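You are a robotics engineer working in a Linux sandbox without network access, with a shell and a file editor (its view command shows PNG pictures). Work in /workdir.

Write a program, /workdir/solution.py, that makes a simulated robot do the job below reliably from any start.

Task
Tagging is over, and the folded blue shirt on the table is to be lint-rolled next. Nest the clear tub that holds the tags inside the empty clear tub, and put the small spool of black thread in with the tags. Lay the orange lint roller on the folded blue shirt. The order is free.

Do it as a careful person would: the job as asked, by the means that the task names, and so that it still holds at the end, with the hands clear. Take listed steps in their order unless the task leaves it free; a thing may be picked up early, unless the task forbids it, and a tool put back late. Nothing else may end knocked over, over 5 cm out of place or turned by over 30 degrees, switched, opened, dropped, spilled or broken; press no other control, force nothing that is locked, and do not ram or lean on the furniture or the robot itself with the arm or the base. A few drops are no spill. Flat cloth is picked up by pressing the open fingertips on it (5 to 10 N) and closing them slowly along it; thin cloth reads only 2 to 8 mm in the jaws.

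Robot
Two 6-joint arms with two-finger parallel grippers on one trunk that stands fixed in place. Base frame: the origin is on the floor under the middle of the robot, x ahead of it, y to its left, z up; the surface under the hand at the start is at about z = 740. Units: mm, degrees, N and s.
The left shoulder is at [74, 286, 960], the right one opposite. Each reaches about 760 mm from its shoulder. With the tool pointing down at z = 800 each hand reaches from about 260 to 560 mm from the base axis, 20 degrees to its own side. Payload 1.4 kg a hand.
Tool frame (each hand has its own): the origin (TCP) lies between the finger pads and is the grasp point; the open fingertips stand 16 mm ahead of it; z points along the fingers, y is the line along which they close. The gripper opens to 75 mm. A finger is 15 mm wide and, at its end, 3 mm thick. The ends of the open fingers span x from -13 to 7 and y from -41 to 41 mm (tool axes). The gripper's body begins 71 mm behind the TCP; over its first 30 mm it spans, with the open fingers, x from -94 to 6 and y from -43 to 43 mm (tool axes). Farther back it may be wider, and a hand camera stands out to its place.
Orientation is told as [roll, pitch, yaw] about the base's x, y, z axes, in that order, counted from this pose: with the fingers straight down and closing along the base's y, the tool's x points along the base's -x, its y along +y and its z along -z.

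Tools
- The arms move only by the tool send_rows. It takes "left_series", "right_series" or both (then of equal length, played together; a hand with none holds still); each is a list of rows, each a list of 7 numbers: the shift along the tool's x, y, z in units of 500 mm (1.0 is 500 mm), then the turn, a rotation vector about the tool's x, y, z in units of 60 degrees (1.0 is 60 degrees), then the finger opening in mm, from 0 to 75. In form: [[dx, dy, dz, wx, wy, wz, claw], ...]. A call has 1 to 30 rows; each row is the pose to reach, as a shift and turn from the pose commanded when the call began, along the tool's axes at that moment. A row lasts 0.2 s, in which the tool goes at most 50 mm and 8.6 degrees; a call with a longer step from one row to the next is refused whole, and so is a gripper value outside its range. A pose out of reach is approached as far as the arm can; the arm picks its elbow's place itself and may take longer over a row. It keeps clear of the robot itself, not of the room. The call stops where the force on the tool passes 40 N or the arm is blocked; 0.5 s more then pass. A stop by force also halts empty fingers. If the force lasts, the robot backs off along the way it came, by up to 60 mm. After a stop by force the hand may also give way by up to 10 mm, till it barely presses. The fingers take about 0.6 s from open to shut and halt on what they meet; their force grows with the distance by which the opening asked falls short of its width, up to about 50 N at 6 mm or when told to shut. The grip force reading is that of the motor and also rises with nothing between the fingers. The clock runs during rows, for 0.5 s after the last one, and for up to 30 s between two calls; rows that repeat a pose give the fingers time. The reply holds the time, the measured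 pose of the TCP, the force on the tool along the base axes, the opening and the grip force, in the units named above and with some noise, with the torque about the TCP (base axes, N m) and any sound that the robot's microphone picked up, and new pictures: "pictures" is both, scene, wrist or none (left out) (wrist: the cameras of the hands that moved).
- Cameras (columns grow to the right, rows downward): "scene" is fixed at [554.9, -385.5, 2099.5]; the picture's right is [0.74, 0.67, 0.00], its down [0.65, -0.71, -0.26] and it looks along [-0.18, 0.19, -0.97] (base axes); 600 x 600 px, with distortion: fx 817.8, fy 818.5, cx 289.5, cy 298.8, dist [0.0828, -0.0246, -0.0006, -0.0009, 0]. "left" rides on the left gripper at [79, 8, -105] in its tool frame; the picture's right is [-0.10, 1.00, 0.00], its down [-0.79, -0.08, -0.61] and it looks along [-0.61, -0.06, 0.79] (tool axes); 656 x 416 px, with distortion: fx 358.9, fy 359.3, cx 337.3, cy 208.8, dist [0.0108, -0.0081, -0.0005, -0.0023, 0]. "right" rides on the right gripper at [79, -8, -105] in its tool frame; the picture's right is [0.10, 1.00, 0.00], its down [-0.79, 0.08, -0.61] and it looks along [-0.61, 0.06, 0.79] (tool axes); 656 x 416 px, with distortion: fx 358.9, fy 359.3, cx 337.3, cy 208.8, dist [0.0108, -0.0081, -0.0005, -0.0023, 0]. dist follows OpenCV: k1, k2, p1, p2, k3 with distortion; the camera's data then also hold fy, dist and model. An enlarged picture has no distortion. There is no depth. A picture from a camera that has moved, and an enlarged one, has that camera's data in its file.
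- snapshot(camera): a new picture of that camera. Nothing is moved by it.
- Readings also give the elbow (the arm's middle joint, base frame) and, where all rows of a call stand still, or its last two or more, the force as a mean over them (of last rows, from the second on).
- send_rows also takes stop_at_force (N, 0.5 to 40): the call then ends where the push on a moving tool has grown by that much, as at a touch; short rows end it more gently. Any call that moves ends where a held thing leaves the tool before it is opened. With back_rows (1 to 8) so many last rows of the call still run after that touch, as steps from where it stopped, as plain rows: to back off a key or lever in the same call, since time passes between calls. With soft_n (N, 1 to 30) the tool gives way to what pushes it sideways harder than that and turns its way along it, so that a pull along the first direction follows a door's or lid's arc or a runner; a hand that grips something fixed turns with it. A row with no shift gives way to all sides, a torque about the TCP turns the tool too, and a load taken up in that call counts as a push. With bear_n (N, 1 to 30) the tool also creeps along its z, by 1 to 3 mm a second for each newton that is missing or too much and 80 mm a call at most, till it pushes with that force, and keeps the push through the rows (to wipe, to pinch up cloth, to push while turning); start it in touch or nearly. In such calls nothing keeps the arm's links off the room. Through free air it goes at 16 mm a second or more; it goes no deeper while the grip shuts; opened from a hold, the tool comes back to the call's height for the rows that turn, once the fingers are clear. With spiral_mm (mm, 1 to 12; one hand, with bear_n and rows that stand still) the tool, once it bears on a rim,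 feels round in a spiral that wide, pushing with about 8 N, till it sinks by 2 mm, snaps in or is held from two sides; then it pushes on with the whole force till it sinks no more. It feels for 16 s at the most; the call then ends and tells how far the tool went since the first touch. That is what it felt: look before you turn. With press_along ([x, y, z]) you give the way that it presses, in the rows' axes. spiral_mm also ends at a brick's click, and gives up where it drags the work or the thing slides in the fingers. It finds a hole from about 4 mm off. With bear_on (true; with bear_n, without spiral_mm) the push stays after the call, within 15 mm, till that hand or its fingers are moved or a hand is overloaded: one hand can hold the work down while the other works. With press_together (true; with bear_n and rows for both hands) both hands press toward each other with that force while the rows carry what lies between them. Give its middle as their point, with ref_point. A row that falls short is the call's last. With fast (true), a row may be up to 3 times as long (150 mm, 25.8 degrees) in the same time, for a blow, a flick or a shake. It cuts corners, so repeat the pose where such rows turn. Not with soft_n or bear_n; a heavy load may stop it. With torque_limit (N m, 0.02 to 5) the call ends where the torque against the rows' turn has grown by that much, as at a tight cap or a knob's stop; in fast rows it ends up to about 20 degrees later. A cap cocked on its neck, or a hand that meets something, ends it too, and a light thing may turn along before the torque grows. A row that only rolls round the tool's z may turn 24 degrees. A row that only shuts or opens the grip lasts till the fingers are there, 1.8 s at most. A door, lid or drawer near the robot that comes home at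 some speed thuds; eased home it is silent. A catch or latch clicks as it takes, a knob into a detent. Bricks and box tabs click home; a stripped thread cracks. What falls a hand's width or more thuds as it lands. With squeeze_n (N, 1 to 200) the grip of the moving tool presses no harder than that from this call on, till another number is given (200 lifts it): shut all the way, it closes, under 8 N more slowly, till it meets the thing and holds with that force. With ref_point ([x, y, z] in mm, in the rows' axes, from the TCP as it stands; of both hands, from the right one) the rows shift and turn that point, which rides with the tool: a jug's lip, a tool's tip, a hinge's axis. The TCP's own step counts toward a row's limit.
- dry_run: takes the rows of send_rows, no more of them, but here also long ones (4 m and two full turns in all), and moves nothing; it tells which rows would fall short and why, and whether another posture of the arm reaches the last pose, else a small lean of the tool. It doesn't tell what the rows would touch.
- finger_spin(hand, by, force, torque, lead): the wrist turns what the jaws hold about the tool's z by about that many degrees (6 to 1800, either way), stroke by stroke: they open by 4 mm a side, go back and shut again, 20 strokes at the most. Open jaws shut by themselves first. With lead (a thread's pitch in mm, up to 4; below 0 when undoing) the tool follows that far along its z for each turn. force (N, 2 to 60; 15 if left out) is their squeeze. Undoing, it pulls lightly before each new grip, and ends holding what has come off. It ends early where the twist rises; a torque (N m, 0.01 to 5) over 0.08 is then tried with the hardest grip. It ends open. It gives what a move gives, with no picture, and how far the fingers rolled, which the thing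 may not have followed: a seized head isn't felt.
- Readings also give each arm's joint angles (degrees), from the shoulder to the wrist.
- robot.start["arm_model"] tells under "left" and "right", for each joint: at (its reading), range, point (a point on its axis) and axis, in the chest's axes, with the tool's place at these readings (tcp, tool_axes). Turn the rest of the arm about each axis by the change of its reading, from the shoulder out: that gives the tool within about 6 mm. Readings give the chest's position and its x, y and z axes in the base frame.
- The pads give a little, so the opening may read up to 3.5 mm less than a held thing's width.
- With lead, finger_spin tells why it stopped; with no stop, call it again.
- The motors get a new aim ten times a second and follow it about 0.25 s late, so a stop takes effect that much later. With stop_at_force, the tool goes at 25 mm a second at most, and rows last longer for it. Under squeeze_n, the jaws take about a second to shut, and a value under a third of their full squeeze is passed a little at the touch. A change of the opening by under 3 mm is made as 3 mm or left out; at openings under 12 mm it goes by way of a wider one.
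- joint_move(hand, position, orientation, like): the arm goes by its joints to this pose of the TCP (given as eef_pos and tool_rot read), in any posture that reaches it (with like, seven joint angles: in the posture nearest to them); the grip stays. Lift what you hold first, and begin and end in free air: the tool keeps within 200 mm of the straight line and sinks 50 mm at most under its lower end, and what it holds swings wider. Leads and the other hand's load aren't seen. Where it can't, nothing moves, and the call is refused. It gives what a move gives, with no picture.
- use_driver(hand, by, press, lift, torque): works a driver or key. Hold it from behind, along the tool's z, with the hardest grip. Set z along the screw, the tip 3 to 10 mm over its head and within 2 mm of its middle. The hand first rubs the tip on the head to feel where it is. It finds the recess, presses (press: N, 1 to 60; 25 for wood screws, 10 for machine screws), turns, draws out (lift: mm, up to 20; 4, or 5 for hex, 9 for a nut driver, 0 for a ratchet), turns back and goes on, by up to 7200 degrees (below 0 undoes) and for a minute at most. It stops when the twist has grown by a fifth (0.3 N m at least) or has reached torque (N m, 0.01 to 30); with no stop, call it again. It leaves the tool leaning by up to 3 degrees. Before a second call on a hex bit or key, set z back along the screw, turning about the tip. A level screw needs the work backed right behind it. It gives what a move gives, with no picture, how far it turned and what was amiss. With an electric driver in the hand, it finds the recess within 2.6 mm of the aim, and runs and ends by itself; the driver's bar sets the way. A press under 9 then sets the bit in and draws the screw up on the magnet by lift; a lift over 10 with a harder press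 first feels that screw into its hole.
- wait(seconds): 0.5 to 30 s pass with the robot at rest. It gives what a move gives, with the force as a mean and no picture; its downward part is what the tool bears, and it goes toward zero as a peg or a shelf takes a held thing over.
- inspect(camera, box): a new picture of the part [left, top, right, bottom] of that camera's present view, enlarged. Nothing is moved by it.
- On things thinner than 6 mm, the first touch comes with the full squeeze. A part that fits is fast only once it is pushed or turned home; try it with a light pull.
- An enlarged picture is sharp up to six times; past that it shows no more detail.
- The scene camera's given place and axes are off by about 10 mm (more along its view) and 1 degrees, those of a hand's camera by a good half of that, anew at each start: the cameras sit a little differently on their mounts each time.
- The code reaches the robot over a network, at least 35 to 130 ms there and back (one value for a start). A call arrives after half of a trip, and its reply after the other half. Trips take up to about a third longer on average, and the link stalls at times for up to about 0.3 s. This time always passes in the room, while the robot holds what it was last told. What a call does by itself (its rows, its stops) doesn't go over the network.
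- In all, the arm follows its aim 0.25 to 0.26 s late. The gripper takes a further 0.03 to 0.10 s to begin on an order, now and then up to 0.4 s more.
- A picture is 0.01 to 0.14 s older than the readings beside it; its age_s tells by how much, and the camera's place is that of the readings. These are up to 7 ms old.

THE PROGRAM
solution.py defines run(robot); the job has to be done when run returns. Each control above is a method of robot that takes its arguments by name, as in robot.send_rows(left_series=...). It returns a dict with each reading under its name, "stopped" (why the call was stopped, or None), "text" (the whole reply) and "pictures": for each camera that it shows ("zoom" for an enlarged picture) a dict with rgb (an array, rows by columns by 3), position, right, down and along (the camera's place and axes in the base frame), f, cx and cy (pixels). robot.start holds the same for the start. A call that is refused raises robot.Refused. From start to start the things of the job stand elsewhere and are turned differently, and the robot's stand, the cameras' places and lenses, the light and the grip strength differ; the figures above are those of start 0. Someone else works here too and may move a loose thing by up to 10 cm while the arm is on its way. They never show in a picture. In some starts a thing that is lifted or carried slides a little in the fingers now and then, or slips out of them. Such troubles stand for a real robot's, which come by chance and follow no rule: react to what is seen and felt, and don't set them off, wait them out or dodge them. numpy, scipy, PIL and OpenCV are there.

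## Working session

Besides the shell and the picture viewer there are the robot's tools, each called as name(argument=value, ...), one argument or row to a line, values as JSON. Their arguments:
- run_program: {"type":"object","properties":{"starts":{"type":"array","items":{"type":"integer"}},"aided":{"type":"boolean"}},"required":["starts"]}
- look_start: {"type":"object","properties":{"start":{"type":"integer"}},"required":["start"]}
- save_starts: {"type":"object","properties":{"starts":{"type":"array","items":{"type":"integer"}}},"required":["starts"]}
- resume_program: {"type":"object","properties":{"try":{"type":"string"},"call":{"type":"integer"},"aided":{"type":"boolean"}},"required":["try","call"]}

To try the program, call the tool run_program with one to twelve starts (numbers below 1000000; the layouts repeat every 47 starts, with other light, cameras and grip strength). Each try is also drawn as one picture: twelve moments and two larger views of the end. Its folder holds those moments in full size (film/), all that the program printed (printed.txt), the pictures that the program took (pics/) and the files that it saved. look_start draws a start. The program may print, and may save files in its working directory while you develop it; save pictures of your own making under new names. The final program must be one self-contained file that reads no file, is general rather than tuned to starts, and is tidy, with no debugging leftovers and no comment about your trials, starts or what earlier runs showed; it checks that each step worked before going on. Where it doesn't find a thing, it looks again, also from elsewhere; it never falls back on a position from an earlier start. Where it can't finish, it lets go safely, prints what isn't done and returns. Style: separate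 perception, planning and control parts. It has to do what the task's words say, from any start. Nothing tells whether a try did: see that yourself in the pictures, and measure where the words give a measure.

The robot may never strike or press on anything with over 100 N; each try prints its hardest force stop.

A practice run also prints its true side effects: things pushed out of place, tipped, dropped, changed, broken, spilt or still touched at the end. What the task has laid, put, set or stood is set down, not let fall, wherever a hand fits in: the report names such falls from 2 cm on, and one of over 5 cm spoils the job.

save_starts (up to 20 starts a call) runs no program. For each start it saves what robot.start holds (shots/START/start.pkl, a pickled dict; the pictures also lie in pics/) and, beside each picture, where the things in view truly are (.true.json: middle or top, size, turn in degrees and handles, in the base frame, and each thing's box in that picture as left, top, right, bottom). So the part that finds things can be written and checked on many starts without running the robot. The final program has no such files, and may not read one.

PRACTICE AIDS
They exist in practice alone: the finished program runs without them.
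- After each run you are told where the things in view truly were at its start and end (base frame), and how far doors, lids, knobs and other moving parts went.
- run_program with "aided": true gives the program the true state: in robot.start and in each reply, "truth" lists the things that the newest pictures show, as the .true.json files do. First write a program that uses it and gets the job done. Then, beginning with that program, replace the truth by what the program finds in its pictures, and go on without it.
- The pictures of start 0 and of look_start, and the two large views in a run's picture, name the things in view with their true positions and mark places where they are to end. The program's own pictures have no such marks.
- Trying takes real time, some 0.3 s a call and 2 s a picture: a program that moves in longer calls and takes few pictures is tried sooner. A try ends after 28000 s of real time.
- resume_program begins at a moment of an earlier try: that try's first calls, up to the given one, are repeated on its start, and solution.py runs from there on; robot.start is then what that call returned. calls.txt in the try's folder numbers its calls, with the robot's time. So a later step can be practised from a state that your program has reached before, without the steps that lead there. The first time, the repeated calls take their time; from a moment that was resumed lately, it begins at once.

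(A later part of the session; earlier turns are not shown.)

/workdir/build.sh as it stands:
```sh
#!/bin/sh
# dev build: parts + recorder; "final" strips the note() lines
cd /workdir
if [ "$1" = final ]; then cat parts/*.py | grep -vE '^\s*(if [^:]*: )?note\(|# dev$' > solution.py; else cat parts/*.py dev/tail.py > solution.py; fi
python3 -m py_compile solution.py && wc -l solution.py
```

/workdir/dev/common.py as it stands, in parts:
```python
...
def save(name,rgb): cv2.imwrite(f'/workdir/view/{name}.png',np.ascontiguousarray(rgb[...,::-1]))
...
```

```bash
cd /workdir && cat parts/00_head.py parts/60_arm.py
```

```text
"""Nest the tag tub in the empty tub, put the spool in with the tags, lay the lint roller on the shirt.

Units are mm, radians and N unless a name says otherwise. Poses are 4 x 4 matrices.
"""
import copy
import itertools
from dataclasses import dataclass

import cv2
import numpy as np
from scipy.ndimage import maximum_filter1d
from scipy.optimize import differential_evolution
from scipy.spatial.transform import Rotation

TABLE_Z = 740.0
HANDS = ("left", "right")
THINGS = ("tag tub", "empty tub", "spool", "roller", "shirt")
UP = np.array([0.0, 0.0, 1.0])
FINGERS_DOWN = np.diag([-1.0, 1.0, -1.0])
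rad = np.radians


# ======================================================================================
# Geometry
# ======================================================================================

def make_pose(rotation=np.eye(3), position=(0.0, 0.0, 0.0)):
    pose = np.eye(4)
    pose[:3, :3] = rotation
    pose[:3, 3] = position
    return pose


def turn(vector):
    return Rotation.from_rotvec(vector).as_matrix()


def turn_vector(rotation):
    return Rotation.from_matrix(rotation).as_rotvec()


def flat_pose(x, y, yaw, z=TABLE_Z):
    return make_pose(turn([0.0, 0.0, yaw]), (x, y, z))


def inverse(pose):
    return make_pose(pose[:3, :3].T, -pose[:3, :3].T @ pose[:3, 3])


def transform(pose, points):
    return np.asarray(points, float) @ pose[:3, :3].T + pose[:3, 3]


def placed(poses, points):
    """The points as carried by each of the poses."""
    poses = np.asarray(poses)
    return points @ poses[:, :3, :3].transpose(0, 2, 1) + poses[:, None, :3, 3]


def shifted(pose, shift):
    return make_pose(pose[:3, :3], pose[:3, 3] + shift)


def raised(pose, height):
    return shifted(pose, height * UP)


def drawn_back(poses, distance):
    return poses @ make_pose(position=(0.0, 0.0, -distance))


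def stepped(poses, steps):
    """Each pose after a shift and a turn about its own origin, both in base axes."""
    moved = np.array(poses, float)
    moved[..., :3, :3] = turn(steps[..., 3:]) @ moved[..., :3, :3]
    moved[..., :3, 3] += steps[..., :3]
    return moved


def step_between(start, end):
    return np.concatenate([end[:3, 3] - start[:3, 3], turn_vector(end[:3, :3] @ start[:3, :3].T)])


def angles_to(poses, pose):
    return np.arccos(np.clip((np.sum(poses[:, :3, :3] * pose[:3, :3], axis=(1, 2)) - 1) / 2, -1.0, 1.0))


def yaw_of(pose):
    return np.arctan2(pose[1, 0], pose[0, 0])


def tilt_of(pose):
    return np.arccos(np.clip(pose[2, 2], -1.0, 1.0))


def levelled(pose, z=TABLE_Z):
    return flat_pose(pose[0, 3], pose[1, 3], yaw_of(pose), z)


def gap_between(a, b):
    """Distance and angle from one pose to another."""
    return (np.linalg.norm(a[:3, 3] - b[:3, 3]),
            np.linalg.norm(turn_vector(a[:3, :3].T @ b[:3, :3])))


def is_near(a, b, distance, degrees):
    return bool(np.all(np.less(gap_between(a, b), (distance, rad(degrees)))))


def blend(a, b, share):
    rotation = a[:3, :3] @ turn(share * turn_vector(a[:3, :3].T @ b[:3, :3]))
    return make_pose(rotation, a[:3, 3] + share * (b[:3, 3] - a[:3, 3]))


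def legs(start, end, longest, widest):
    """Poses after `start` up to `end`, in even steps of at most that length and turn."""
    distance, angle = gap_between(start, end)
    count = int(np.ceil(max(distance / longest, angle / widest, 1e-3)))
    return [blend(start, end, (k + 1) / count) for k in range(count)]


def unit(vectors):
    vectors = np.asarray(vectors, float)
    return vectors / np.maximum(np.linalg.norm(vectors, axis=-1, keepdims=True), 1e-9)


def wrap(angle, period=2 * np.pi):
    return (angle + period / 2) % period - period / 2


def read_tool_pose(reply, hand):
    rotation = Rotation.from_euler("xyz", reply[hand + "_tool_rot"], degrees=True).as_matrix()
    return make_pose(rotation @ FINGERS_DOWN, reply[hand + "_eef_pos"])



# ======================================================================================
# Control: one arm with its gripper and camera
# ======================================================================================

class Trouble(Exception):
    """A step can't go on as it was planned."""


class Arm:
    """Moves the tool to true poses on the table map, and takes located pictures."""

    FRICTION_LAG = rad([0.15, 0.65, 0.4, 0.3, 0.28, 0.3])
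    CREEP = rad(5.0)        # per second: how fast the elbow takes up a change in its error

    def __init__(self, robot, hand, calibration):
        self.robot, self.hand, self.calibration = robot, hand, calibration
        self.kinematics = calibration.kinematics[hand]
        self.side = 1.0 if hand == "left" else -1.0
        self.reply = robot.start
        self.commanded = self.read()
        self.opening, self.parked = WIDE_OPEN, False
        self.told_mount = inverse(View(robot.start["pictures"][hand]).read_pose) @ self.read()
        self.mount_shifts, self.reads, self.cameras, self.cast = [], [], [], None

    def read(self):
        return read_tool_pose(self.reply, self.hand)

    def pose(self):
        return self.calibration.true_pose(self.hand, self.read())

    def gap(self):
        return self.reply[self.hand + "_finger_gap"]

    def mount(self):
        """The tool's pose in the camera's axes."""
        return shifted(self.told_mount, np.median(self.mount_shifts, axis=0) if self.mount_shifts else 0.0)

    def is_calibrated(self):
        return self.hand in self.calibration.seen

    def _swing(self, read):
        angles = Rotation.from_matrix(read[:3, :3] @ FINGERS_DOWN).as_euler("xyz", degrees=True)
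        try:
            self.reply = self.robot.joint_move(hand=self.hand, position=read[:3, 3].tolist(),
                                               orientation=angles.tolist(), like=self.kinematics.readings(read))
        except self.robot.Refused as refusal:
            note("refused", read[:3, 3], str(refusal))
            return False
        self.commanded, self.parked = self.read() if self.reply["stopped"] else read, False
        return not self.reply["stopped"]

    def _swing_to_reading(self, read):
        """Goes by the joints, through free air; where the robot finds no direct way, by way of a middle pose."""
        middle = tool_pose(np.array([330.0, self.side * 300.0, 970.0]))
        if not (self._swing(read) or (self._swing(middle) and self._swing(read))):
            raise Trouble(f"the {self.hand} arm finds no way to its next pose")

    def swing_to(self, pose):
        """Swings there, and gives the elbow the time that it may need to creep into place."""
        reads = np.array([self.read(), self.calibration.read_poses(self.hand, pose)[0]])
        self._swing_to_reading(reads[1])
        self.reply = self.robot.wait(seconds=0.5 + float(np.ptp(self.kinematics.elbow_turns(reads, 30.0))) / self.CREEP)

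    def park(self):
        """Takes the hand to the robot's side, out of the scene camera's way."""
        if not self.parked:
            self._swing_to_reading(tool_pose(np.array([160.0, self.side * 570.0, 990.0]), self.side * rad(70)))
            self.parked = True

    def _rows(self, commands):
        steps = inverse(self.commanded) @ np.array(commands)
        rows = [[*(step[:3, 3] / 500.0), *(turn_vector(step[:3, :3]) / rad(60)), self.opening] for step in steps]
        return {self.hand + "_series": np.array(rows).tolist()}

    def _send(self, commands, **options):
        for first in range(0, len(commands), 30):
            part = commands[first:first + 30]
            try:
                self.reply = self.robot.send_rows(**self._rows(part), **options)
            except self.robot.Refused as refusal:
                raise Trouble(f"the {self.hand} arm's move was refused: {refusal}") from refusal
            if self.reply["stopped"] or "out of reach" in self.reply["text"]:
                self.commanded = self.read()
                note(self.reply["text"][-400:])
                raise Trouble(f"the {self.hand} arm stopped: {self.reply['stopped'] or 'out of reach'}")
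            self.commanded = part[-1]

    def can_follow(self, waypoints):
        text = self.robot.dry_run(**self._rows(self.calibration.read_poses(self.hand, waypoints)))["text"]
        if "fall short" in text: note(text)
        return "fall short" not in text

    def _path(self, waypoints, step):
        """Readings for the rows along straight legs: `step` mm apart, and closer where the elbow has to creep."""
        path = [self.read()]
        for waypoint in self.calibration.read_poses(self.hand, waypoints):
            path += legs(path[-1], self.kinematics.within_reach(waypoint), step, rad(0.25 * step))
        turns = self.kinematics.elbow_turns(np.array(path), self.calibration.lengthenings(self.hand, np.array(path)))
        counts = 1 + (np.abs(np.diff(turns)) / (0.2 * self.CREEP)).astype(int)
        return path[:1] + [blend(a, b, (k + 1) / count)
                           for a, b, count in zip(path, path[1:], counts) for k in range(count)]

    def follow(self, waypoints, step):
        """Goes along straight legs, leading each joint by what its friction holds it back."""
        path = self._path(waypoints, step)
        joints, jacobians = self.kinematics.solve([self.commanded] + path)[0], self.kinematics.jacobians(np.array(path))
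        lead, commands = joints[0] - joints[1], [self.commanded]
        for pose, jacobian, way in zip(path[1:], jacobians[1:], np.sign(np.diff(joints[1:], axis=0))):
            lead = way * np.clip(way * lead, self.FRICTION_LAG, 2.5 * self.FRICTION_LAG)
            commands += legs(commands[-1], self.kinematics.within_reach(stepped(pose, jacobian @ lead)), 48.0, rad(8.2))
        self._send(commands[1:] + commands[-1:])

    def move_to(self, pose, step, within):
        """Goes straight to the pose and corrects what is left over."""
        for _ in range(3):
            self.follow([pose], step)
            distance, angle = gap_between(self.pose(), pose)
            note("  move", step_between(pose, self.pose())[:3], np.degrees(angle))
            if distance < within and angle < rad(0.6 * within):
                break

    def lower(self, depth):
        """Goes straight down by that much, or till the hand or its load touches something."""
        self._send(legs(self.commanded, raised(self.commanded, -depth), 5.0, 1.0), stop_at_force=12.0)

    def set_fingers(self, opening, **options):
        self.opening = opening
        self._send([self.commanded], **options)

    def place(self, view, reply, table, hidden):
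        """Gives a view, taken at the readings of `reply`, its true pose; where the table shows, the arm learns from it.

        `hidden` holds the points of the bodies that cover the table. Without a `table` nothing is learnt.
        """
        read, gap = view.read_pose @ self.told_mount, reply[self.hand + "_finger_gap"]
        if gap > WIDE_OPEN - 0.5 and len(self.mount_shifts) < 7:
            fit = find_open_fingers(view, read)
            if fit.share > 0.75:
                self.mount_shifts.append((inverse(view.pose) @ fit.pose)[:3, 3] - self.told_mount[:3, 3])
        view.pose = self.calibration.true_pose(self.hand, read) @ inverse(self.mount())
        block_fingers(view, view.pose @ self.mount(), gap)
        cast = colour_cast(view) if self.cast is None else self.cast
        view.balanced(cast)
        guess = view.pose  # dev
        if table is not None and table.locate(view, self.is_calibrated(), hidden) and self.mount_shifts:
            self.reads, self.cameras, self.cast = self.reads + [read], self.cameras + [view.pose], cast
            self.calibration.learn(self.hand, np.array(self.reads), np.array(self.cameras) @ self.mount())
        seen = view.pose  # dev
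        view.pose = self.calibration.true_pose(self.hand, read) @ inverse(self.mount())
        note("look", self.hand, getattr(view, "agreement", None), step_between(guess @ self.mount(), seen @ self.mount())[:3], np.degrees(gap_between(guess, seen)[1]), "left", gap_between(view.pose @ self.mount(), seen @ self.mount())[0], len(self.mount_shifts), view=view, seen=seen)
        return view

    def look(self, table, hidden):
        """A picture from the hand, once that has come to rest."""
        self.reply = self.robot.wait(seconds=0.5)
        return self.place(View(self.robot.snapshot(camera=self.hand)["pictures"][self.hand]), self.reply, table, hidden)
```

```bash
cd /workdir && ./build.sh final && python3 dev/lint.py; cmp solution.py dev/final_048.py && echo same_as_048; grep -nE "note\(|# dev|open\(|pickle|truth" solution.py
```

```text
2650 solution.py
unused arg _measure_load view 2307
same_as_048
1611:        """The arm's room to its limits, as read and in truth, at true poses of the tool in an array of any shape."""
1613:        as_read, in_truth = arm.margin(self.read_poses(hand, poses, 1)), arm.margin(inverse(self.base()) @ poses)
1614:        return np.minimum(as_read, in_truth + 2.0).reshape(np.shape(poses)[:-2])
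```

run_program(
  starts=[700,701,702,703,704,705,706,707,708,709,710,711],
)

```text
start 700: the program ran to its end; ended at 197 s after 141 calls; force stops 0; side effects: none; picture: runs/050_start700/film.png
truly, at the start (base frame, mm): tag tub middle [492.0, -43.0, 765.0], turned -82.0 degrees; lower plastic tub top [419.0, 153.0, 742.0], turned -42.0 degrees; thread spool middle [366.0, -204.0, 761.0], turned -130.0 degrees; tag tub top [492.0, -43.0, 742.0], turned -82.0 degrees; lint roller middle [519.0, -206.0, 763.0], turned -93.0 degrees; folded blue shirt middle [453.0, -431.0, 742.0], its own corners [[560.0, -387.0, 741.0], [568.0, -439.0, 741.0], [534.0, -343.0, 742.0], [558.0, -488.0, 743.0]], 30% lying open; shirt button middle [400.0, -439.0, 744.0], turned -81.0 degrees; length of tag string middle [433.0, -57.0, 744.0]; shirt button middle [497.0, -424.0, 746.0], turned -81.0 degrees; strung black hang tag middle [470.0, -46.0, 747.0], turned 3.0 degrees; bare black tag card middle [482.0, -56.0, 743.0], turned -82.0 degrees; tag string middle [444.0, -21.0, 746.0]; bare black tag card middle [488.0, -55.0, 745.0], turned -82.0 degrees; lower plastic tub middle [419.0, 153.0, 765.0], turned -42.0 degrees; bare black tag card middle [510.0, -52.0, 746.0], turned -83.0 degrees; sticky roll middle [604.0, -210.0, 763.0], turned to -5.9 degrees (shut 0.0, open 360.0)
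truly, at the end (base frame, mm): tag tub middle [418.0, 152.0, 781.0], turned -44.0 degrees; lower plastic tub top [419.0, 151.0, 742.0], turned -44.0 degrees; thread spool middle [416.0, 152.0, 785.0], turned -106.0 degrees; tag tub top [418.0, 152.0, 758.0], turned -44.0 degrees; lint roller middle [466.0, -430.0, 766.0], turned -101.0 degrees; folded blue shirt middle [453.0, -431.0, 742.0], its own corners [[560.0, -387.0, 741.0], [568.0, -439.0, 741.0], [534.0, -343.0, 742.0], [558.0, -488.0, 743.0]], 30% lying open; shirt button middle [401.0, -440.0, 744.0], turned -81.0 degrees; shirt button middle [497.0, -424.0, 746.0], turned -81.0 degrees
truly, parts that move: sticky roll turns from 0 (shut) to 360 (open) degrees: -5.9 at the start, -43.5 to -5.9 on the way, -43.5 at the end
The job is done.

start 701: the program ran to its end; ended at 186 s after 130 calls; force stops 0; side effects: none; picture: runs/050_start701/film.png
truly, at the start (base frame, mm): tag tub middle [388.0, -66.0, 765.0], turned 78.0 degrees; lower plastic tub top [549.0, 189.0, 742.0], turned -97.0 degrees; thread spool middle [345.0, -265.0, 761.0], turned -53.0 degrees; tag tub top [388.0, -66.0, 742.0], turned 78.0 degrees; lint roller middle [517.0, -240.0, 763.0], turned -90.0 degrees; folded blue shirt middle [453.0, -481.0, 742.0], its own corners [[560.0, -437.0, 741.0], [568.0, -489.0, 741.0], [534.0, -393.0, 742.0], [558.0, -538.0, 743.0]], 30% lying open; hank of tag string middle [332.0, -64.0, 753.0]; tag string middle [358.0, -28.0, 748.0]; bare black tag card middle [374.0, -51.0, 746.0], turned 77.0 degrees; bare black tag card middle [372.0, -51.0, 745.0], turned 81.0 degrees; strung brown hang tag middle [377.0, -64.0, 747.0], turned -17.0 degrees; bare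 black tag card middle [402.0, -57.0, 743.0], turned 79.0 degrees; strung black hang tag middle [410.0, -71.0, 747.0], turned 164.0 degrees; tag string middle [426.0, -103.0, 746.0]; length of tag string middle [448.0, -73.0, 744.0]; shirt button middle [400.0, -489.0, 744.0], turned -81.0 degrees
truly, at the end (base frame, mm): tag tub middle [545.0, 190.0, 781.0], turned 82.0 degrees; lower plastic tub top [547.0, 189.0, 742.0], turned -98.0 degrees; thread spool middle [543.0, 192.0, 785.0], turned -46.0 degrees; tag tub top [545.0, 190.0, 758.0], turned 82.0 degrees; lint roller middle [463.0, -480.0, 766.0], turned -100.0 degrees; folded blue shirt middle [453.0, -481.0, 742.0], its own corners [[560.0, -436.0, 741.0], [568.0, -489.0, 741.0], [534.0, -393.0, 742.0], [558.0, -538.0, 743.0]], 30% lying open; shirt button middle [401.0, -490.0, 744.0], turned -81.0 degrees; shirt button middle [497.0, -474.0, 746.0], turned -81.0 degrees; sticky roll middle [548.0, -495.0, 767.0], turned to -29.0 degrees (shut 0.0, open 360.0)
truly, parts that move: sticky roll turns from 0 (shut) to 360 (open) degrees: -5.9 at the start, -29 to -5.9 on the way, -29 at the end
The job is done.

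start 702: the program ran to its end; ended at 206 s after 135 calls; force stops 0; side effects: none; picture: runs/050_start702/film.png
truly, at the start (base frame, mm): tag tub middle [436.0, -26.0, 765.0], turned 81.0 degrees; lower plastic tub top [402.0, 238.0, 742.0], turned -171.0 degrees; thread spool middle [307.0, -204.0, 761.0], turned -109.0 degrees; tag tub top [436.0, -26.0, 742.0], turned 81.0 degrees; lint roller middle [527.0, -192.0, 763.0], turned -95.0 degrees; folded blue shirt middle [453.0, -431.0, 742.0], its own corners [[560.0, -387.0, 741.0], [568.0, -439.0, 741.0], [534.0, -343.0, 742.0], [558.0, -488.0, 743.0]], 30% lying open; lower plastic tub middle [402.0, 238.0, 765.0], turned -171.0 degrees; hank of tag string middle [380.0, -26.0, 753.0]; shirt button middle [400.0, -439.0, 744.0], turned -81.0 degrees; strung brown hang tag middle [425.0, -24.0, 747.0], turned -14.0 degrees; tag string middle [476.0, -61.0, 746.0]; bare black tag card middle [421.0, -12.0, 746.0], turned 80.0 degrees; bare black tag card middle [419.0, -12.0, 745.0], turned 83.0 degrees; strung black hang tag middle [458.0, -30.0, 747.0], turned 166.0 degrees; bare black tag card middle [450.0, -17.0, 743.0], turned 81.0 degrees; tag string middle [404.0, 11.0, 748.0]
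truly, at the end (base frame, mm): tag tub middle [403.0, 237.0, 781.0], turned -171.0 degrees; lower plastic tub top [402.0, 237.0, 742.0], turned -170.0 degrees; thread spool middle [403.0, 237.0, 785.0], turned 6.0 degrees; tag tub top [403.0, 237.0, 758.0], turned -171.0 degrees; lint roller middle [462.0, -434.0, 766.0], turned -99.0 degrees; folded blue shirt middle [453.0, -431.0, 742.0], its own corners [[560.0, -387.0, 741.0], [568.0, -439.0, 741.0], [534.0, -343.0, 742.0], [558.0, -488.0, 743.0]], 30% lying open; shirt button middle [401.0, -440.0, 744.0], turned -81.0 degrees; length of tag string middle [383.0, 296.0, 760.0]; shirt button middle [497.0, -424.0, 746.0], turned -81.0 degrees; tag string middle [424.0, 285.0, 762.0]
truly, parts that move: sticky roll turns from 0 (shut) to 360 (open) degrees: -5.9 at the start, -99.5 to -5.9 on the way, -99.1 at the end
The job is done.

start 703: the program ran to its end; ended at 180 s after 129 calls; force stops 0; side effects: none; picture: runs/050_start703/film.png
truly, at the start (base frame, mm): tag tub middle [513.0, -66.0, 765.0], turned 85.0 degrees; lower plastic tub top [537.0, 221.0, 742.0], turned 164.0 degrees; thread spool middle [407.0, -221.0, 761.0], turned -145.0 degrees; tag tub top [513.0, -66.0, 742.0], turned 85.0 degrees; lint roller middle [567.0, -240.0, 763.0], turned -90.0 degrees; folded blue shirt middle [503.0, -481.0, 742.0], its own corners [[610.0, -437.0, 741.0], [618.0, -489.0, 741.0], [584.0, -393.0, 742.0], [608.0, -538.0, 743.0]], 30% lying open; hank of tag string middle [458.0, -70.0, 753.0]; tag string middle [479.0, -32.0, 748.0]; bare black tag card middle [495.0, -53.0, 745.0], turned 87.0 degrees; bare black tag card middle [497.0, -53.0, 746.0], turned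 84.0 degrees; strung brown hang tag middle [502.0, -65.0, 747.0], turned -10.0 degrees; shirt button middle [450.0, -489.0, 744.0], turned -81.0 degrees; bare black tag card middle [526.0, -56.0, 743.0], turned 85.0 degrees; strung black hang tag middle [535.0, -68.0, 747.0], turned 170.0 degrees; lower plastic tub middle [537.0, 221.0, 765.0], turned 164.0 degrees; tag string middle [555.0, -99.0, 746.0]
truly, at the end (base frame, mm): tag tub middle [535.0, 219.0, 781.0], turned 164.0 degrees; lower plastic tub top [537.0, 220.0, 742.0], turned 164.0 degrees; thread spool middle [531.0, 220.0, 785.0], turned -70.0 degrees; tag tub top [535.0, 219.0, 758.0], turned 164.0 degrees; lint roller middle [513.0, -479.0, 766.0], turned -99.0 degrees; folded blue shirt middle [503.0, -481.0, 742.0], its own corners [[610.0, -437.0, 741.0], [618.0, -489.0, 741.0], [584.0, -393.0, 742.0], [608.0, -538.0, 743.0]], 30% lying open; shirt button middle [451.0, -490.0, 744.0], turned -81.0 degrees
truly, parts that move: sticky roll turns from 0 (shut) to 360 (open) degrees: -5.9 at the start, -46.1 to -5.9 on the way, -46 at the end
The job is done.

start 704: the program ran to its end; ended at 185 s after 131 calls; force stops 0; side effects: none; picture: runs/050_start704/film.png
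truly, at the start (base frame, mm): tag tub middle [450.0, -40.0, 765.0], turned -90.0 degrees; lower plastic tub top [458.0, 188.0, 742.0], turned -125.0 degrees; thread spool middle [355.0, -227.0, 761.0], turned -80.0 degrees; tag tub top [450.0, -40.0, 742.0], turned -90.0 degrees; lint roller middle [558.0, -211.0, 763.0], turned -88.0 degrees; folded blue shirt middle [453.0, -431.0, 742.0], its own corners [[560.0, -387.0, 741.0], [568.0, -439.0, 741.0], [534.0, -343.0, 742.0], [558.0, -488.0, 743.0]], 30% lying open; shirt button middle [400.0, -439.0, 744.0], turned -81.0 degrees; shirt button middle [497.0, -424.0, 746.0], turned -81.0 degrees; lower plastic tub middle [458.0, 188.0, 765.0], turned -125.0 degrees; length of tag string middle [390.0, -45.0, 744.0]; bare black tag card middle [438.0, -52.0, 743.0], turned -90.0 degrees; bare black tag card middle [444.0, -52.0, 745.0], turned -90.0 degrees; tag string middle [487.0, -72.0, 748.0]; strung black hang tag middle [427.0, -40.0, 747.0], turned -5.0 degrees; bare black tag card middle [467.0, -52.0, 746.0], turned -91.0 degrees; bare black tag card middle [469.0, -51.0, 745.0], turned -88.0 degrees
truly, at the end (base frame, mm): tag tub middle [459.0, 191.0, 781.0], turned -126.0 degrees; lower plastic tub top [459.0, 191.0, 742.0], turned -126.0 degrees; thread spool middle [459.0, 189.0, 785.0], turned -117.0 degrees; tag tub top [459.0, 191.0, 758.0], turned -126.0 degrees; lint roller middle [459.0, -427.0, 766.0], turned -99.0 degrees; folded blue shirt middle [453.0, -431.0, 742.0], its own corners [[560.0, -387.0, 741.0], [568.0, -439.0, 741.0], [534.0, -343.0, 742.0], [558.0, -488.0, 743.0]], 30% lying open; shirt button middle [400.0, -440.0, 744.0], turned -81.0 degrees; shirt button middle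 [497.0, -424.0, 746.0], turned -81.0 degrees
truly, parts that move: sticky roll turns from 0 (shut) to 360 (open) degrees: -5.9 at the start, -27.6 to -5.9 on the way, -27.6 at the end; kitchen scale tare button slides from 0 (shut) to 2 (open) mm: -0 at the start, -0 to -0 on the way, -0 at the end
The job is done.

start 705: the program ran to its end; ended at 190 s after 132 calls; force stops 0; side effects: none; picture: runs/050_start705/film.png
truly, at the start (base frame, mm): tag tub middle [369.0, -82.0, 765.0], turned 87.0 degrees; lower plastic tub top [417.0, 193.0, 742.0], turned 118.0 degrees; thread spool middle [317.0, -341.0, 761.0], turned -66.0 degrees; tag tub top [369.0, -82.0, 742.0], turned 87.0 degrees; lint roller middle [576.0, -113.0, 763.0], turned -179.0 degrees; folded blue shirt middle [403.0, -481.0, 742.0], its own corners [[510.0, -437.0, 741.0], [518.0, -489.0, 741.0], [484.0, -393.0, 742.0], [508.0, -538.0, 743.0]], 30% lying open; tag string middle [333.0, -49.0, 748.0]; hank of tag string middle [314.0, -88.0, 753.0]; bare black tag card middle [353.0, -70.0, 746.0], turned 86.0 degrees; bare black tag card middle [351.0, -70.0, 745.0], turned 90.0 degrees; strung brown hang tag middle [358.0, -82.0, 747.0], turned -8.0 degrees; bare black tag card middle [381.0, -71.0, 743.0], turned 88.0 degrees; strung black hang tag middle [392.0, -83.0, 747.0], turned 173.0 degrees; length of tag string middle [430.0, -79.0, 744.0]; tag string middle [412.0, -113.0, 746.0]; shirt button middle [350.0, -489.0, 744.0], turned -81.0 degrees
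truly, at the end (base frame, mm): tag tub middle [415.0, 195.0, 781.0], turned 116.0 degrees; lower plastic tub top [414.0, 196.0, 742.0], turned 115.0 degrees; thread spool middle [406.0, 196.0, 785.0], turned -39.0 degrees; tag tub top [415.0, 195.0, 758.0], turned 116.0 degrees; lint roller middle [402.0, -451.0, 766.0], turned 99.0 degrees; folded blue shirt middle [403.0, -480.0, 742.0], its own corners [[509.0, -436.0, 741.0], [518.0, -488.0, 741.0], [484.0, -392.0, 742.0], [508.0, -536.0, 743.0]], 30% lying open; sticky roll middle [317.0, -466.0, 766.0], turned to -12.4 degrees (shut 0.0, open 360.0); shirt button middle [351.0, -488.0, 744.0], turned -80.0 degrees; shirt button middle [447.0, -471.0, 746.0], turned -80.0 degrees
truly, parts that move: sticky roll turns from 0 (shut) to 360 (open) degrees: -5.9 at the start, -12.9 to -5.9 on the way, -12.4 at the end
The job is done.

start 706: the program ran to its end; ended at 244 s after 166 calls; force stops 0; side effects: none; picture: runs/050_start706/film.png
truly, at the start (base frame, mm): tag tub middle [500.0, -40.0, 765.0], turned -90.0 degrees; lower plastic tub top [545.0, 269.0, 742.0], turned 27.0 degrees; thread spool middle [356.0, -68.0, 761.0], turned 2.0 degrees; tag tub top [500.0, -40.0, 742.0], turned -90.0 degrees; lint roller middle [625.0, -213.0, 763.0], turned -86.0 degrees; folded blue shirt middle [503.0, -431.0, 742.0], its own corners [[610.0, -387.0, 741.0], [618.0, -439.0, 741.0], [584.0, -343.0, 742.0], [608.0, -488.0, 743.0]], 30% lying open; tag string middle [455.0, -11.0, 746.0]; length of tag string middle [440.0, -45.0, 744.0]; strung black hang tag middle [477.0, -40.0, 747.0], turned -5.0 degrees; bare black tag card middle [488.0, -52.0, 743.0], turned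 -90.0 degrees; strung brown hang tag middle [511.0, -40.0, 747.0], turned 175.0 degrees; bare black tag card middle [517.0, -52.0, 746.0], turned -91.0 degrees; hank of tag string middle [555.0, -31.0, 753.0]; tag string middle [537.0, -72.0, 748.0]; shirt button middle [450.0, -439.0, 744.0], turned -81.0 degrees; lower plastic tub middle [545.0, 269.0, 765.0], turned 27.0 degrees
truly, at the end (base frame, mm): tag tub middle [544.0, 268.0, 781.0], turned -152.0 degrees; lower plastic tub top [546.0, 268.0, 742.0], turned 28.0 degrees; thread spool middle [541.0, 264.0, 785.0], turned -63.0 degrees; tag tub top [544.0, 268.0, 758.0], turned -152.0 degrees; lint roller middle [510.0, -435.0, 766.0], turned -99.0 degrees; folded blue shirt middle [503.0, -431.0, 742.0], its own corners [[610.0, -387.0, 741.0], [618.0, -439.0, 741.0], [584.0, -343.0, 742.0], [608.0, -488.0, 743.0]], 30% lying open; shirt button middle [451.0, -440.0, 744.0], turned -81.0 degrees
truly, parts that move: sticky roll turns from 0 (shut) to 360 (open) degrees: -6 at the start, -51.7 to -6 on the way, -51.7 at the end
The job is done.

start 707: the program ran to its end; ended at 178 s after 126 calls; force stops 0; side effects: none; picture: runs/050_start707/film.png
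truly, at the start (base frame, mm): tag tub middle [409.0, 348.0, 765.0], turned -48.0 degrees; lower plastic tub top [289.0, 561.0, 742.0], turned -25.0 degrees; thread spool middle [359.0, 202.0, 761.0], turned 1.0 degrees; tag tub top [409.0, 348.0, 742.0], turned -48.0 degrees; lint roller middle [538.0, 254.0, 763.0], turned -36.0 degrees; folded blue shirt middle [660.0, 51.0, 742.0], its own corners [[705.0, 158.0, 741.0], [748.0, 127.0, 741.0], [656.0, 171.0, 742.0], [775.0, 85.0, 743.0]], 30% lying open; tag string middle [356.0, 340.0, 746.0]; length of tag string middle [367.0, 303.0, 744.0]; strung black hang tag middle [392.0, 333.0, 747.0], turned 37.0 degrees; bare black tag card middle [407.0, 331.0, 743.0], turned -48.0 degrees; bare black tag card middle [412.0, 335.0, 745.0], turned -48.0 degrees; strung brown hang tag middle [417.0, 355.0, 747.0], turned -143.0 degrees; bare black tag card middle [429.0, 351.0, 746.0], turned -50.0 degrees; bare black tag card middle [430.0, 352.0, 745.0], turned -46.0 degrees; hank of tag string middle [444.0, 391.0, 753.0]; tag string middle [458.0, 349.0, 748.0]
truly, at the end (base frame, mm): tag tub middle [280.0, 565.0, 781.0], turned -26.0 degrees; lower plastic tub top [279.0, 566.0, 742.0], turned -26.0 degrees; thread spool middle [285.0, 565.0, 785.0], turned 19.0 degrees; tag tub top [280.0, 565.0, 758.0], turned -26.0 degrees; lint roller middle [666.0, 60.0, 765.0], turned -46.0 degrees; folded blue shirt middle [660.0, 51.0, 742.0], its own corners [[705.0, 158.0, 741.0], [748.0, 127.0, 741.0], [656.0, 171.0, 742.0], [775.0, 85.0, 743.0]], 30% lying open; tag string middle [235.0, 538.0, 762.0]; strung black hang tag middle [270.0, 545.0, 763.0], turned 59.0 degrees; length of tag string middle [255.0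, 509.0, 760.0]; strung brown hang tag middle [285.0, 576.0, 763.0], turned -121.0 degrees; lower plastic tub middle [279.0, 566.0, 765.0], turned -26.0 degrees; bare black tag card middle [285.0, 549.0, 759.0], turned -26.0 degrees; hank of tag string middle [295.0, 619.0, 769.0]; bare black tag card middle [298.0, 575.0, 762.0], turned -28.0 degrees; bare black tag card middle [299.0, 577.0, 761.0], turned -24.0 degrees; tag string middle [324.0, 585.0, 764.0]
truly, parts that move: sticky roll turns from 0 (shut) to 360 (open) degrees: -5.9 at the start, -48.9 to -5.9 on the way, -48.9 at the end
The job is done.

start 708: the program ran to its end; ended at 273 s after 184 calls; force stops 0; side effects: none; picture: runs/050_start708/film.png
truly, at the start (base frame, mm): tag tub middle [360.0, 197.0, 765.0], turned -143.0 degrees; lower plastic tub top [171.0, 471.0, 742.0], turned -168.0 degrees; thread spool middle [467.0, 74.0, 761.0], turned -31.0 degrees; tag tub top [360.0, 197.0, 742.0], turned -143.0 degrees; lint roller middle [487.0, 467.0, 763.0], turned -140.0 degrees; folded blue shirt middle [660.0, 51.0, 742.0], its own corners [[705.0, 158.0, 741.0], [748.0, 127.0, 741.0], [656.0, 171.0, 742.0], [775.0, 85.0, 743.0]], 30% lying open; length of tag string middle [320.0, 242.0, 744.0]; tag string middle [357.0, 250.0, 746.0]; strung black hang tag middle [347.0, 215.0, 747.0], turned -58.0 degrees; bare black tag card middle [344.0, 200.0, 743.0], turned -143.0 degrees; bare black tag card middle [348.0, 195.0, 745.0], turned -143.0 degrees; strung brown hang tag middle [367.0, 188.0, 747.0], turned 122.0 degrees; bare black tag card middle [361.0, 177.0, 746.0], turned -144.0 degrees; tag string middle [358.0, 149.0, 748.0]; hank of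 tag string middle [400.0, 159.0, 753.0]; lower plastic tub middle [171.0, 471.0, 765.0], turned -168.0 degrees
truly, at the end (base frame, mm): tag tub middle [209.0, 497.0, 781.0], turned -142.0 degrees; lower plastic tub top [211.0, 497.0, 742.0], turned -142.0 degrees; thread spool middle [210.0, 501.0, 785.0], turned -24.0 degrees; tag tub top [209.0, 497.0, 758.0], turned -142.0 degrees; lint roller middle [665.0, 60.0, 766.0], turned 168.0 degrees; folded blue shirt middle [662.0, 50.0, 742.0], its own corners [[705.0, 158.0, 741.0], [748.0, 127.0, 741.0], [656.0, 170.0, 742.0], [776.0, 85.0, 743.0]], 29% lying open; length of tag string middle [168.0, 545.0, 760.0]; tag string middle [204.0, 549.0, 762.0]; strung black hang tag middle [196.0, 515.0, 763.0], turned -57.0 degrees; bare black tag card middle [193.0, 499.0, 759.0], turned -142.0 degrees; strung brown hang tag middle [216.0, 488.0, 763.0], turned 123.0 degrees; lower plastic tub middle [211.0, 497.0, 765.0], turned -142.0 degrees; bare black tag card middle [211.0, 477.0, 762.0], turned -143.0 degrees; bare black tag card middle [212.0, 475.0, 761.0], turned -140.0 degrees; tag string middle [209.0, 450.0, 764.0]; hank of tag string middle [252.0, 460.0, 769.0]
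truly, parts that move: sticky roll turns from 0 (shut) to 360 (open) degrees: -5.7 at the start, -27.2 to -2.6 on the way, -27.1 at the end; kitchen scale tare button slides from 0 (shut) to 2 (open) mm: -0 at the start, -0 to -0 on the way, -0 at the end
Trouble: the roller isn't seen where it was.
The job is done.

start 709: the program ran to its end; ended at 188 s after 130 calls; force stops 0; side effects: none; picture: runs/050_start709/film.png
truly, at the start (base frame, mm): tag tub middle [301.0, -57.0, 765.0], turned 89.0 degrees; lower plastic tub top [397.0, 180.0, 742.0], turned -43.0 degrees; thread spool middle [288.0, -136.0, 761.0], turned -38.0 degrees; tag tub top [301.0, -57.0, 742.0], turned 89.0 degrees; lint roller middle [619.0, -17.0, 763.0], turned 152.0 degrees; folded blue shirt middle [403.0, -431.0, 742.0], its own corners [[510.0, -387.0, 741.0], [518.0, -439.0, 741.0], [484.0, -343.0, 742.0], [508.0, -488.0, 743.0]], 30% lying open; tag string middle [265.0, -25.0, 748.0]; bare black tag card middle [285.0, -45.0, 746.0], turned 88.0 degrees; bare black tag card middle [283.0, -45.0, 745.0], turned 91.0 degrees; hank of tag string middle [246.0, -65.0, 753.0]; strung brown hang tag middle [290.0, -57.0, 747.0], turned -6.0 degrees; bare black tag card middle [314.0, -46.0, 743.0], turned 89.0 degrees; strung black hang tag middle [324.0, -58.0, 747.0], turned 174.0 degrees; length of tag string middle [362.0, -53.0, 744.0]; tag string middle [345.0, -86.0, 746.0]; lower plastic tub middle [397.0, 180.0, 765.0], turned -43.0 degrees
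truly, at the end (base frame, mm): tag tub middle [391.0, 175.0, 781.0], turned 136.0 degrees; lower plastic tub top [392.0, 177.0, 742.0], turned -45.0 degrees; thread spool middle [387.0, 178.0, 785.0], turned 7.0 degrees; tag tub top [391.0, 175.0, 758.0], turned 136.0 degrees; lint roller middle [411.0, -419.0, 766.0], turned 124.0 degrees; folded blue shirt middle [404.0, -432.0, 742.0], its own corners [[511.0, -388.0, 741.0], [520.0, -440.0, 741.0], [486.0, -344.0, 742.0], [509.0, -489.0, 743.0]], 30% lying open; sticky roll middle [340.0, -466.0, 766.0], turned to -5.5 degrees (shut 0.0, open 360.0); shirt button middle [352.0, -441.0, 744.0], turned -81.0 degrees; shirt button middle [449.0, -425.0, 746.0], turned -81.0 degrees
truly, parts that move: sticky roll turns from 0 (shut) to 360 (open) degrees: -5.9 at the start, -7.5 to -4.4 on the way, -5.5 at the end
The job is done.

start 710: the program ran to its end; ended at 232 s after 152 calls; force stops 0; side effects: none; picture: runs/050_start710/film.png
truly, at the start (base frame, mm): tag tub middle [406.0, -64.0, 765.0], turned 94.0 degrees; lower plastic tub top [374.0, 131.0, 742.0], turned -164.0 degrees; thread spool middle [325.0, -233.0, 761.0], turned -99.0 degrees; tag tub top [406.0, -64.0, 742.0], turned 94.0 degrees; lint roller middle [467.0, -240.0, 763.0], turned -90.0 degrees; folded blue shirt middle [403.0, -481.0, 742.0], its own corners [[510.0, -437.0, 741.0], [518.0, -489.0, 741.0], [484.0, -393.0, 742.0], [508.0, -538.0, 743.0]], 30% lying open; shirt button middle [350.0, -489.0, 744.0], turned -81.0 degrees; shirt button middle [447.0, -474.0, 746.0], turned -81.0 degrees; sticky roll middle [552.0, -240.0, 763.0], turned to -5.9 degrees (shut 0.0, open 360.0); lower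 plastic tub middle [374.0, 131.0, 765.0], turned -164.0 degrees; hank of tag string middle [352.0, -77.0, 753.0]; strung brown hang tag middle [395.0, -65.0, 747.0], turned -1.0 degrees; tag string middle [453.0, -89.0, 746.0]; bare black tag card middle [388.0, -54.0, 746.0], turned 93.0 degrees; bare black tag card middle [386.0, -54.0, 745.0], turned 96.0 degrees; strung black hang tag middle [429.0, -62.0, 747.0], turned 180.0 degrees
truly, at the end (base frame, mm): tag tub middle [382.0, 132.0, 781.0], turned 16.0 degrees; lower plastic tub top [383.0, 133.0, 742.0], turned -164.0 degrees; thread spool middle [386.0, 133.0, 785.0], turned -171.0 degrees; tag tub top [382.0, 132.0, 758.0], turned 16.0 degrees; lint roller middle [406.0, -474.0, 766.0], turned -61.0 degrees; folded blue shirt middle [403.0, -481.0, 742.0], its own corners [[510.0, -437.0, 741.0], [518.0, -489.0, 741.0], [484.0, -393.0, 742.0], [508.0, -538.0, 743.0]], 30% lying open; shirt button middle [350.0, -489.0, 744.0], turned -81.0 degrees; shirt button middle [447.0, -474.0, 746.0], turned -81.0 degrees; sticky roll middle [481.0, -433.0, 767.0], turned to -338.3 degrees (shut 0.0, open 360.0)
truly, parts that move: sticky roll turns from 0 (shut) to 360 (open) degrees: -5.9 at the start, -338.3 to -5.9 on the way, -338.3 at the end
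Trouble: the roller isn't seen where it was.
The job is done.

start 711: the program ran to its end; ended at 267 s after 174 calls; force stops 0; side effects: none; picture: runs/050_start711/film.png
truly, at the start (base frame, mm): tag tub middle [341.0, -116.0, 765.0], turned 165.0 degrees; lower plastic tub top [509.0, 107.0, 742.0], turned -161.0 degrees; thread spool middle [295.0, -395.0, 761.0], turned -170.0 degrees; tag tub top [341.0, -116.0, 742.0], turned 165.0 degrees; lint roller middle [517.0, -244.0, 763.0], turned -179.0 degrees; folded blue shirt middle [403.0, -531.0, 742.0], its own corners [[510.0, -486.0, 741.0], [518.0, -539.0, 741.0], [484.0, -443.0, 742.0], [508.0, -588.0, 743.0]], 30% lying open; length of tag string middle [351.0, -56.0, 744.0]; strung black hang tag middle [347.0, -94.0, 747.0], turned -109.0 degrees; bare black tag card middle [331.0, -107.0, 745.0], turned 166.0 degrees; bare black tag card middle [333.0, -102.0, 743.0], turned 166.0 degrees; tag string middle [380.0, -80.0, 746.0]; hank of tag string middle [336.0, -171.0, 753.0]; strung brown hang tag middle [338.0, -127.0, 747.0], turned 70.0 degrees; bare black tag card middle [326.0, -130.0, 746.0], turned 164.0 degrees; bare black tag card middle [325.0, -132.0, 745.0], turned 168.0 degrees; tag string middle [301.0, -144.0, 748.0]
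truly, at the end (base frame, mm): tag tub middle [505.0, 117.0, 781.0], turned -162.0 degrees; lower plastic tub top [505.0, 117.0, 742.0], turned -161.0 degrees; thread spool middle [500.0, 114.0, 785.0], turned -137.0 degrees; tag tub top [505.0, 117.0, 758.0], turned -162.0 degrees; lint roller middle [405.0, -527.0, 765.0], turned 109.0 degrees; folded blue shirt middle [403.0, -531.0, 742.0], its own corners [[510.0, -486.0, 741.0], [518.0, -539.0, 741.0], [484.0, -443.0, 742.0], [508.0, -588.0, 743.0]], 30% lying open; sticky roll middle [324.0, -555.0, 767.0], turned to -6.3 degrees (shut 0.0, open 360.0); shirt button middle [351.0, -540.0, 744.0], turned -80.0 degrees
truly, parts that move: sticky roll turns from 0 (shut) to 360 (open) degrees: -5.9 at the start, -8.4 to -5.5 on the way, -6.3 at the end
The job is done.
```

View /workdir/runs/050_start710/film.png

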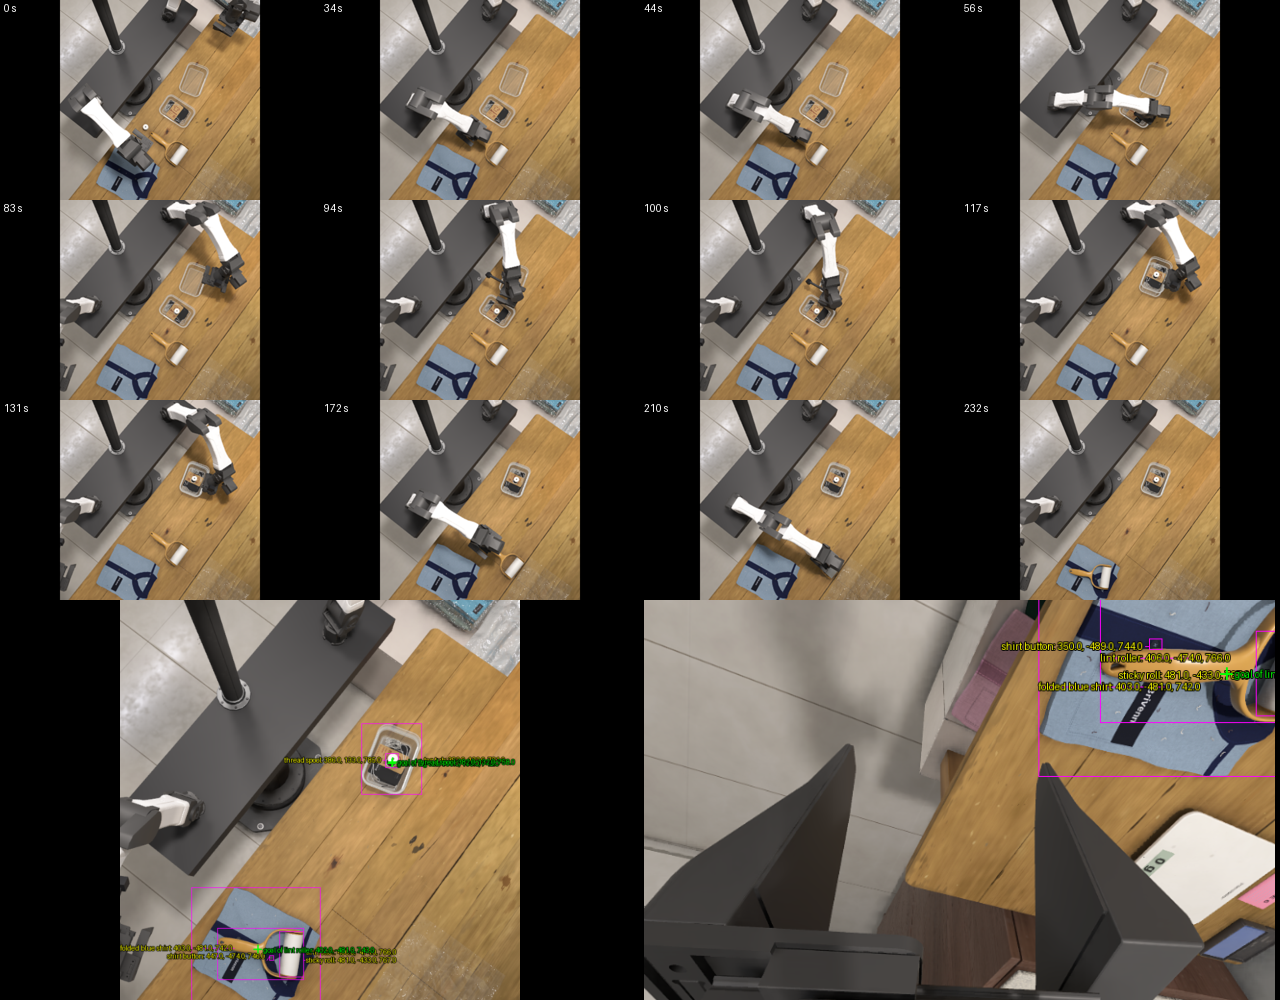

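View /workdir/runs/050_start708/film.png

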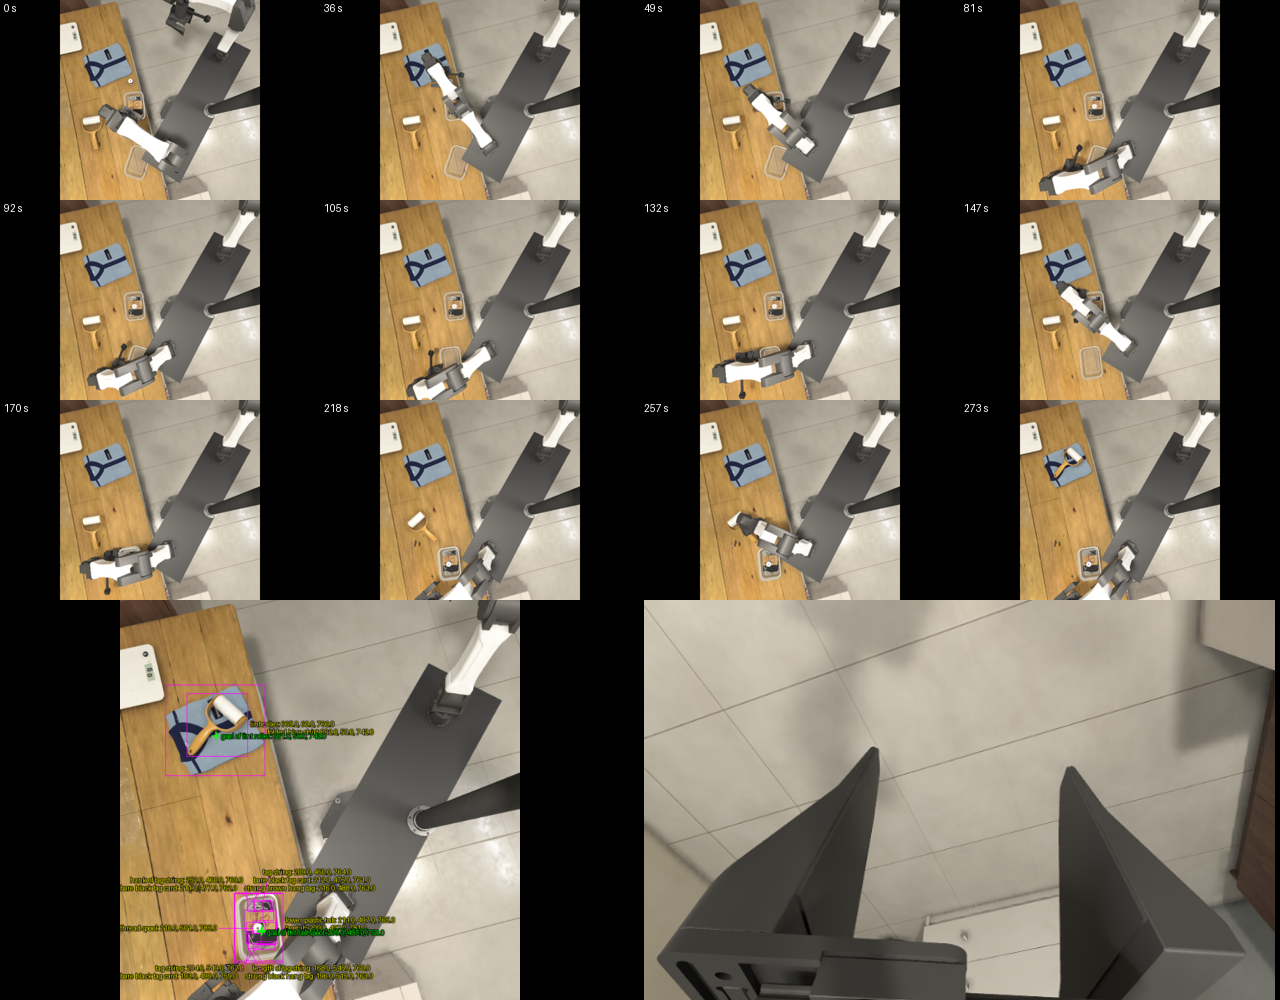

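```bash
cd /workdir && ls runs/050_start710 runs/050_start710/film && python3 -c "
from PIL import Image
print(Image.open('runs/050_start710/film.png').size)"
```

```text
runs/050_start710:
calls.txt
film
film.png
pics
printed.txt
solution.py

runs/050_start710/film:
00_0s.png
01_34s.png
02_44s.png
03_56s.png
04_83s.png
05_94s.png
06_100s.png
07_117s.png
08_131s.png
09_172s.png
10_210s.png
11_232s.png
(1280, 1000)
```

```bash
cd /workdir && python3 - <<'E'
from PIL import Image, ImageDraw
import glob
W=Image.new('RGB',(4*450,3*450))
for i,s in enumerate(range(700,712)):
    f=sorted(glob.glob(f'runs/050_start{s}/film/*.png'))[-1]
    im=Image.open(f).convert('RGB'); 
    im=im.resize((450,450),Image.LANCZOS)
    ImageDraw.Draw(im).text((5,5),str(s),fill=(255,0,0))
    W.paste(im,((i%4)*450,(i//4)*450))
W.save('dev/ends_050.png')
E
echo 710; sed -n '92,125p' runs/050_start710/calls.txt | cut -c1-200; echo 708; sed -n '125,158p' runs/050_start708/calls.txt | cut -c1-200
```

```text
710
92 137.1 s inspect
93 137.2 s inspect
94 137.3 s inspect
95 137.4 s inspect
96 137.5 s inspect
97 137.7 s inspect
98 162.6 s joint_move
99 163.9 s wait
100 165.0 s wait
101 165.1 s snapshot
102 165.8 s dry_run
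103 167.2 s send_rows
104 168.3 s wait
105 168.4 s snapshot
106 171.0 s send_rows
107 172.0 s send_rows
108 173.8 s joint_move
109 173.9 s inspect
110 174.0 s inspect
111 174.1 s inspect
112 174.2 s inspect
113 174.3 s inspect
114 174.4 s inspect
115 174.6 s inspect
116 174.7 s inspect
117 174.8 s inspect
118 199.0 s joint_move
119 201.5 s wait
120 202.6 s wait
121 202.7 s snapshot
122 203.4 s dry_run
123 204.8 s send_rows
124 205.9 s wait
125 206.0 s snapshot
708
125 181.5 s inspect
126 181.6 s inspect
127 181.6 s inspect
128 181.7 s inspect
129 181.7 s inspect
130 181.8 s inspect
131 181.8 s inspect
132 181.9 s inspect
133 207.5 s joint_move
134 209.1 s wait
135 210.2 s wait
136 210.2 s snapshot
137 210.6 s dry_run
138 211.9 s send_rows
139 213.0 s wait
140 213.0 s snapshot
141 215.2 s send_rows
142 216.6 s send_rows
143 218.0 s joint_move
144 218.1 s inspect
145 218.1 s inspect
146 218.2 s inspect
147 218.2 s inspect
148 218.3 s inspect
149 218.3 s inspect
150 218.4 s inspect
151 218.4 s inspect
152 218.5 s inspect
153 243.4 s joint_move
154 245.2 s wait
155 246.2 s wait
156 246.3 s snapshot
157 246.7 s dry_run
158 248.0 s send_rows
```

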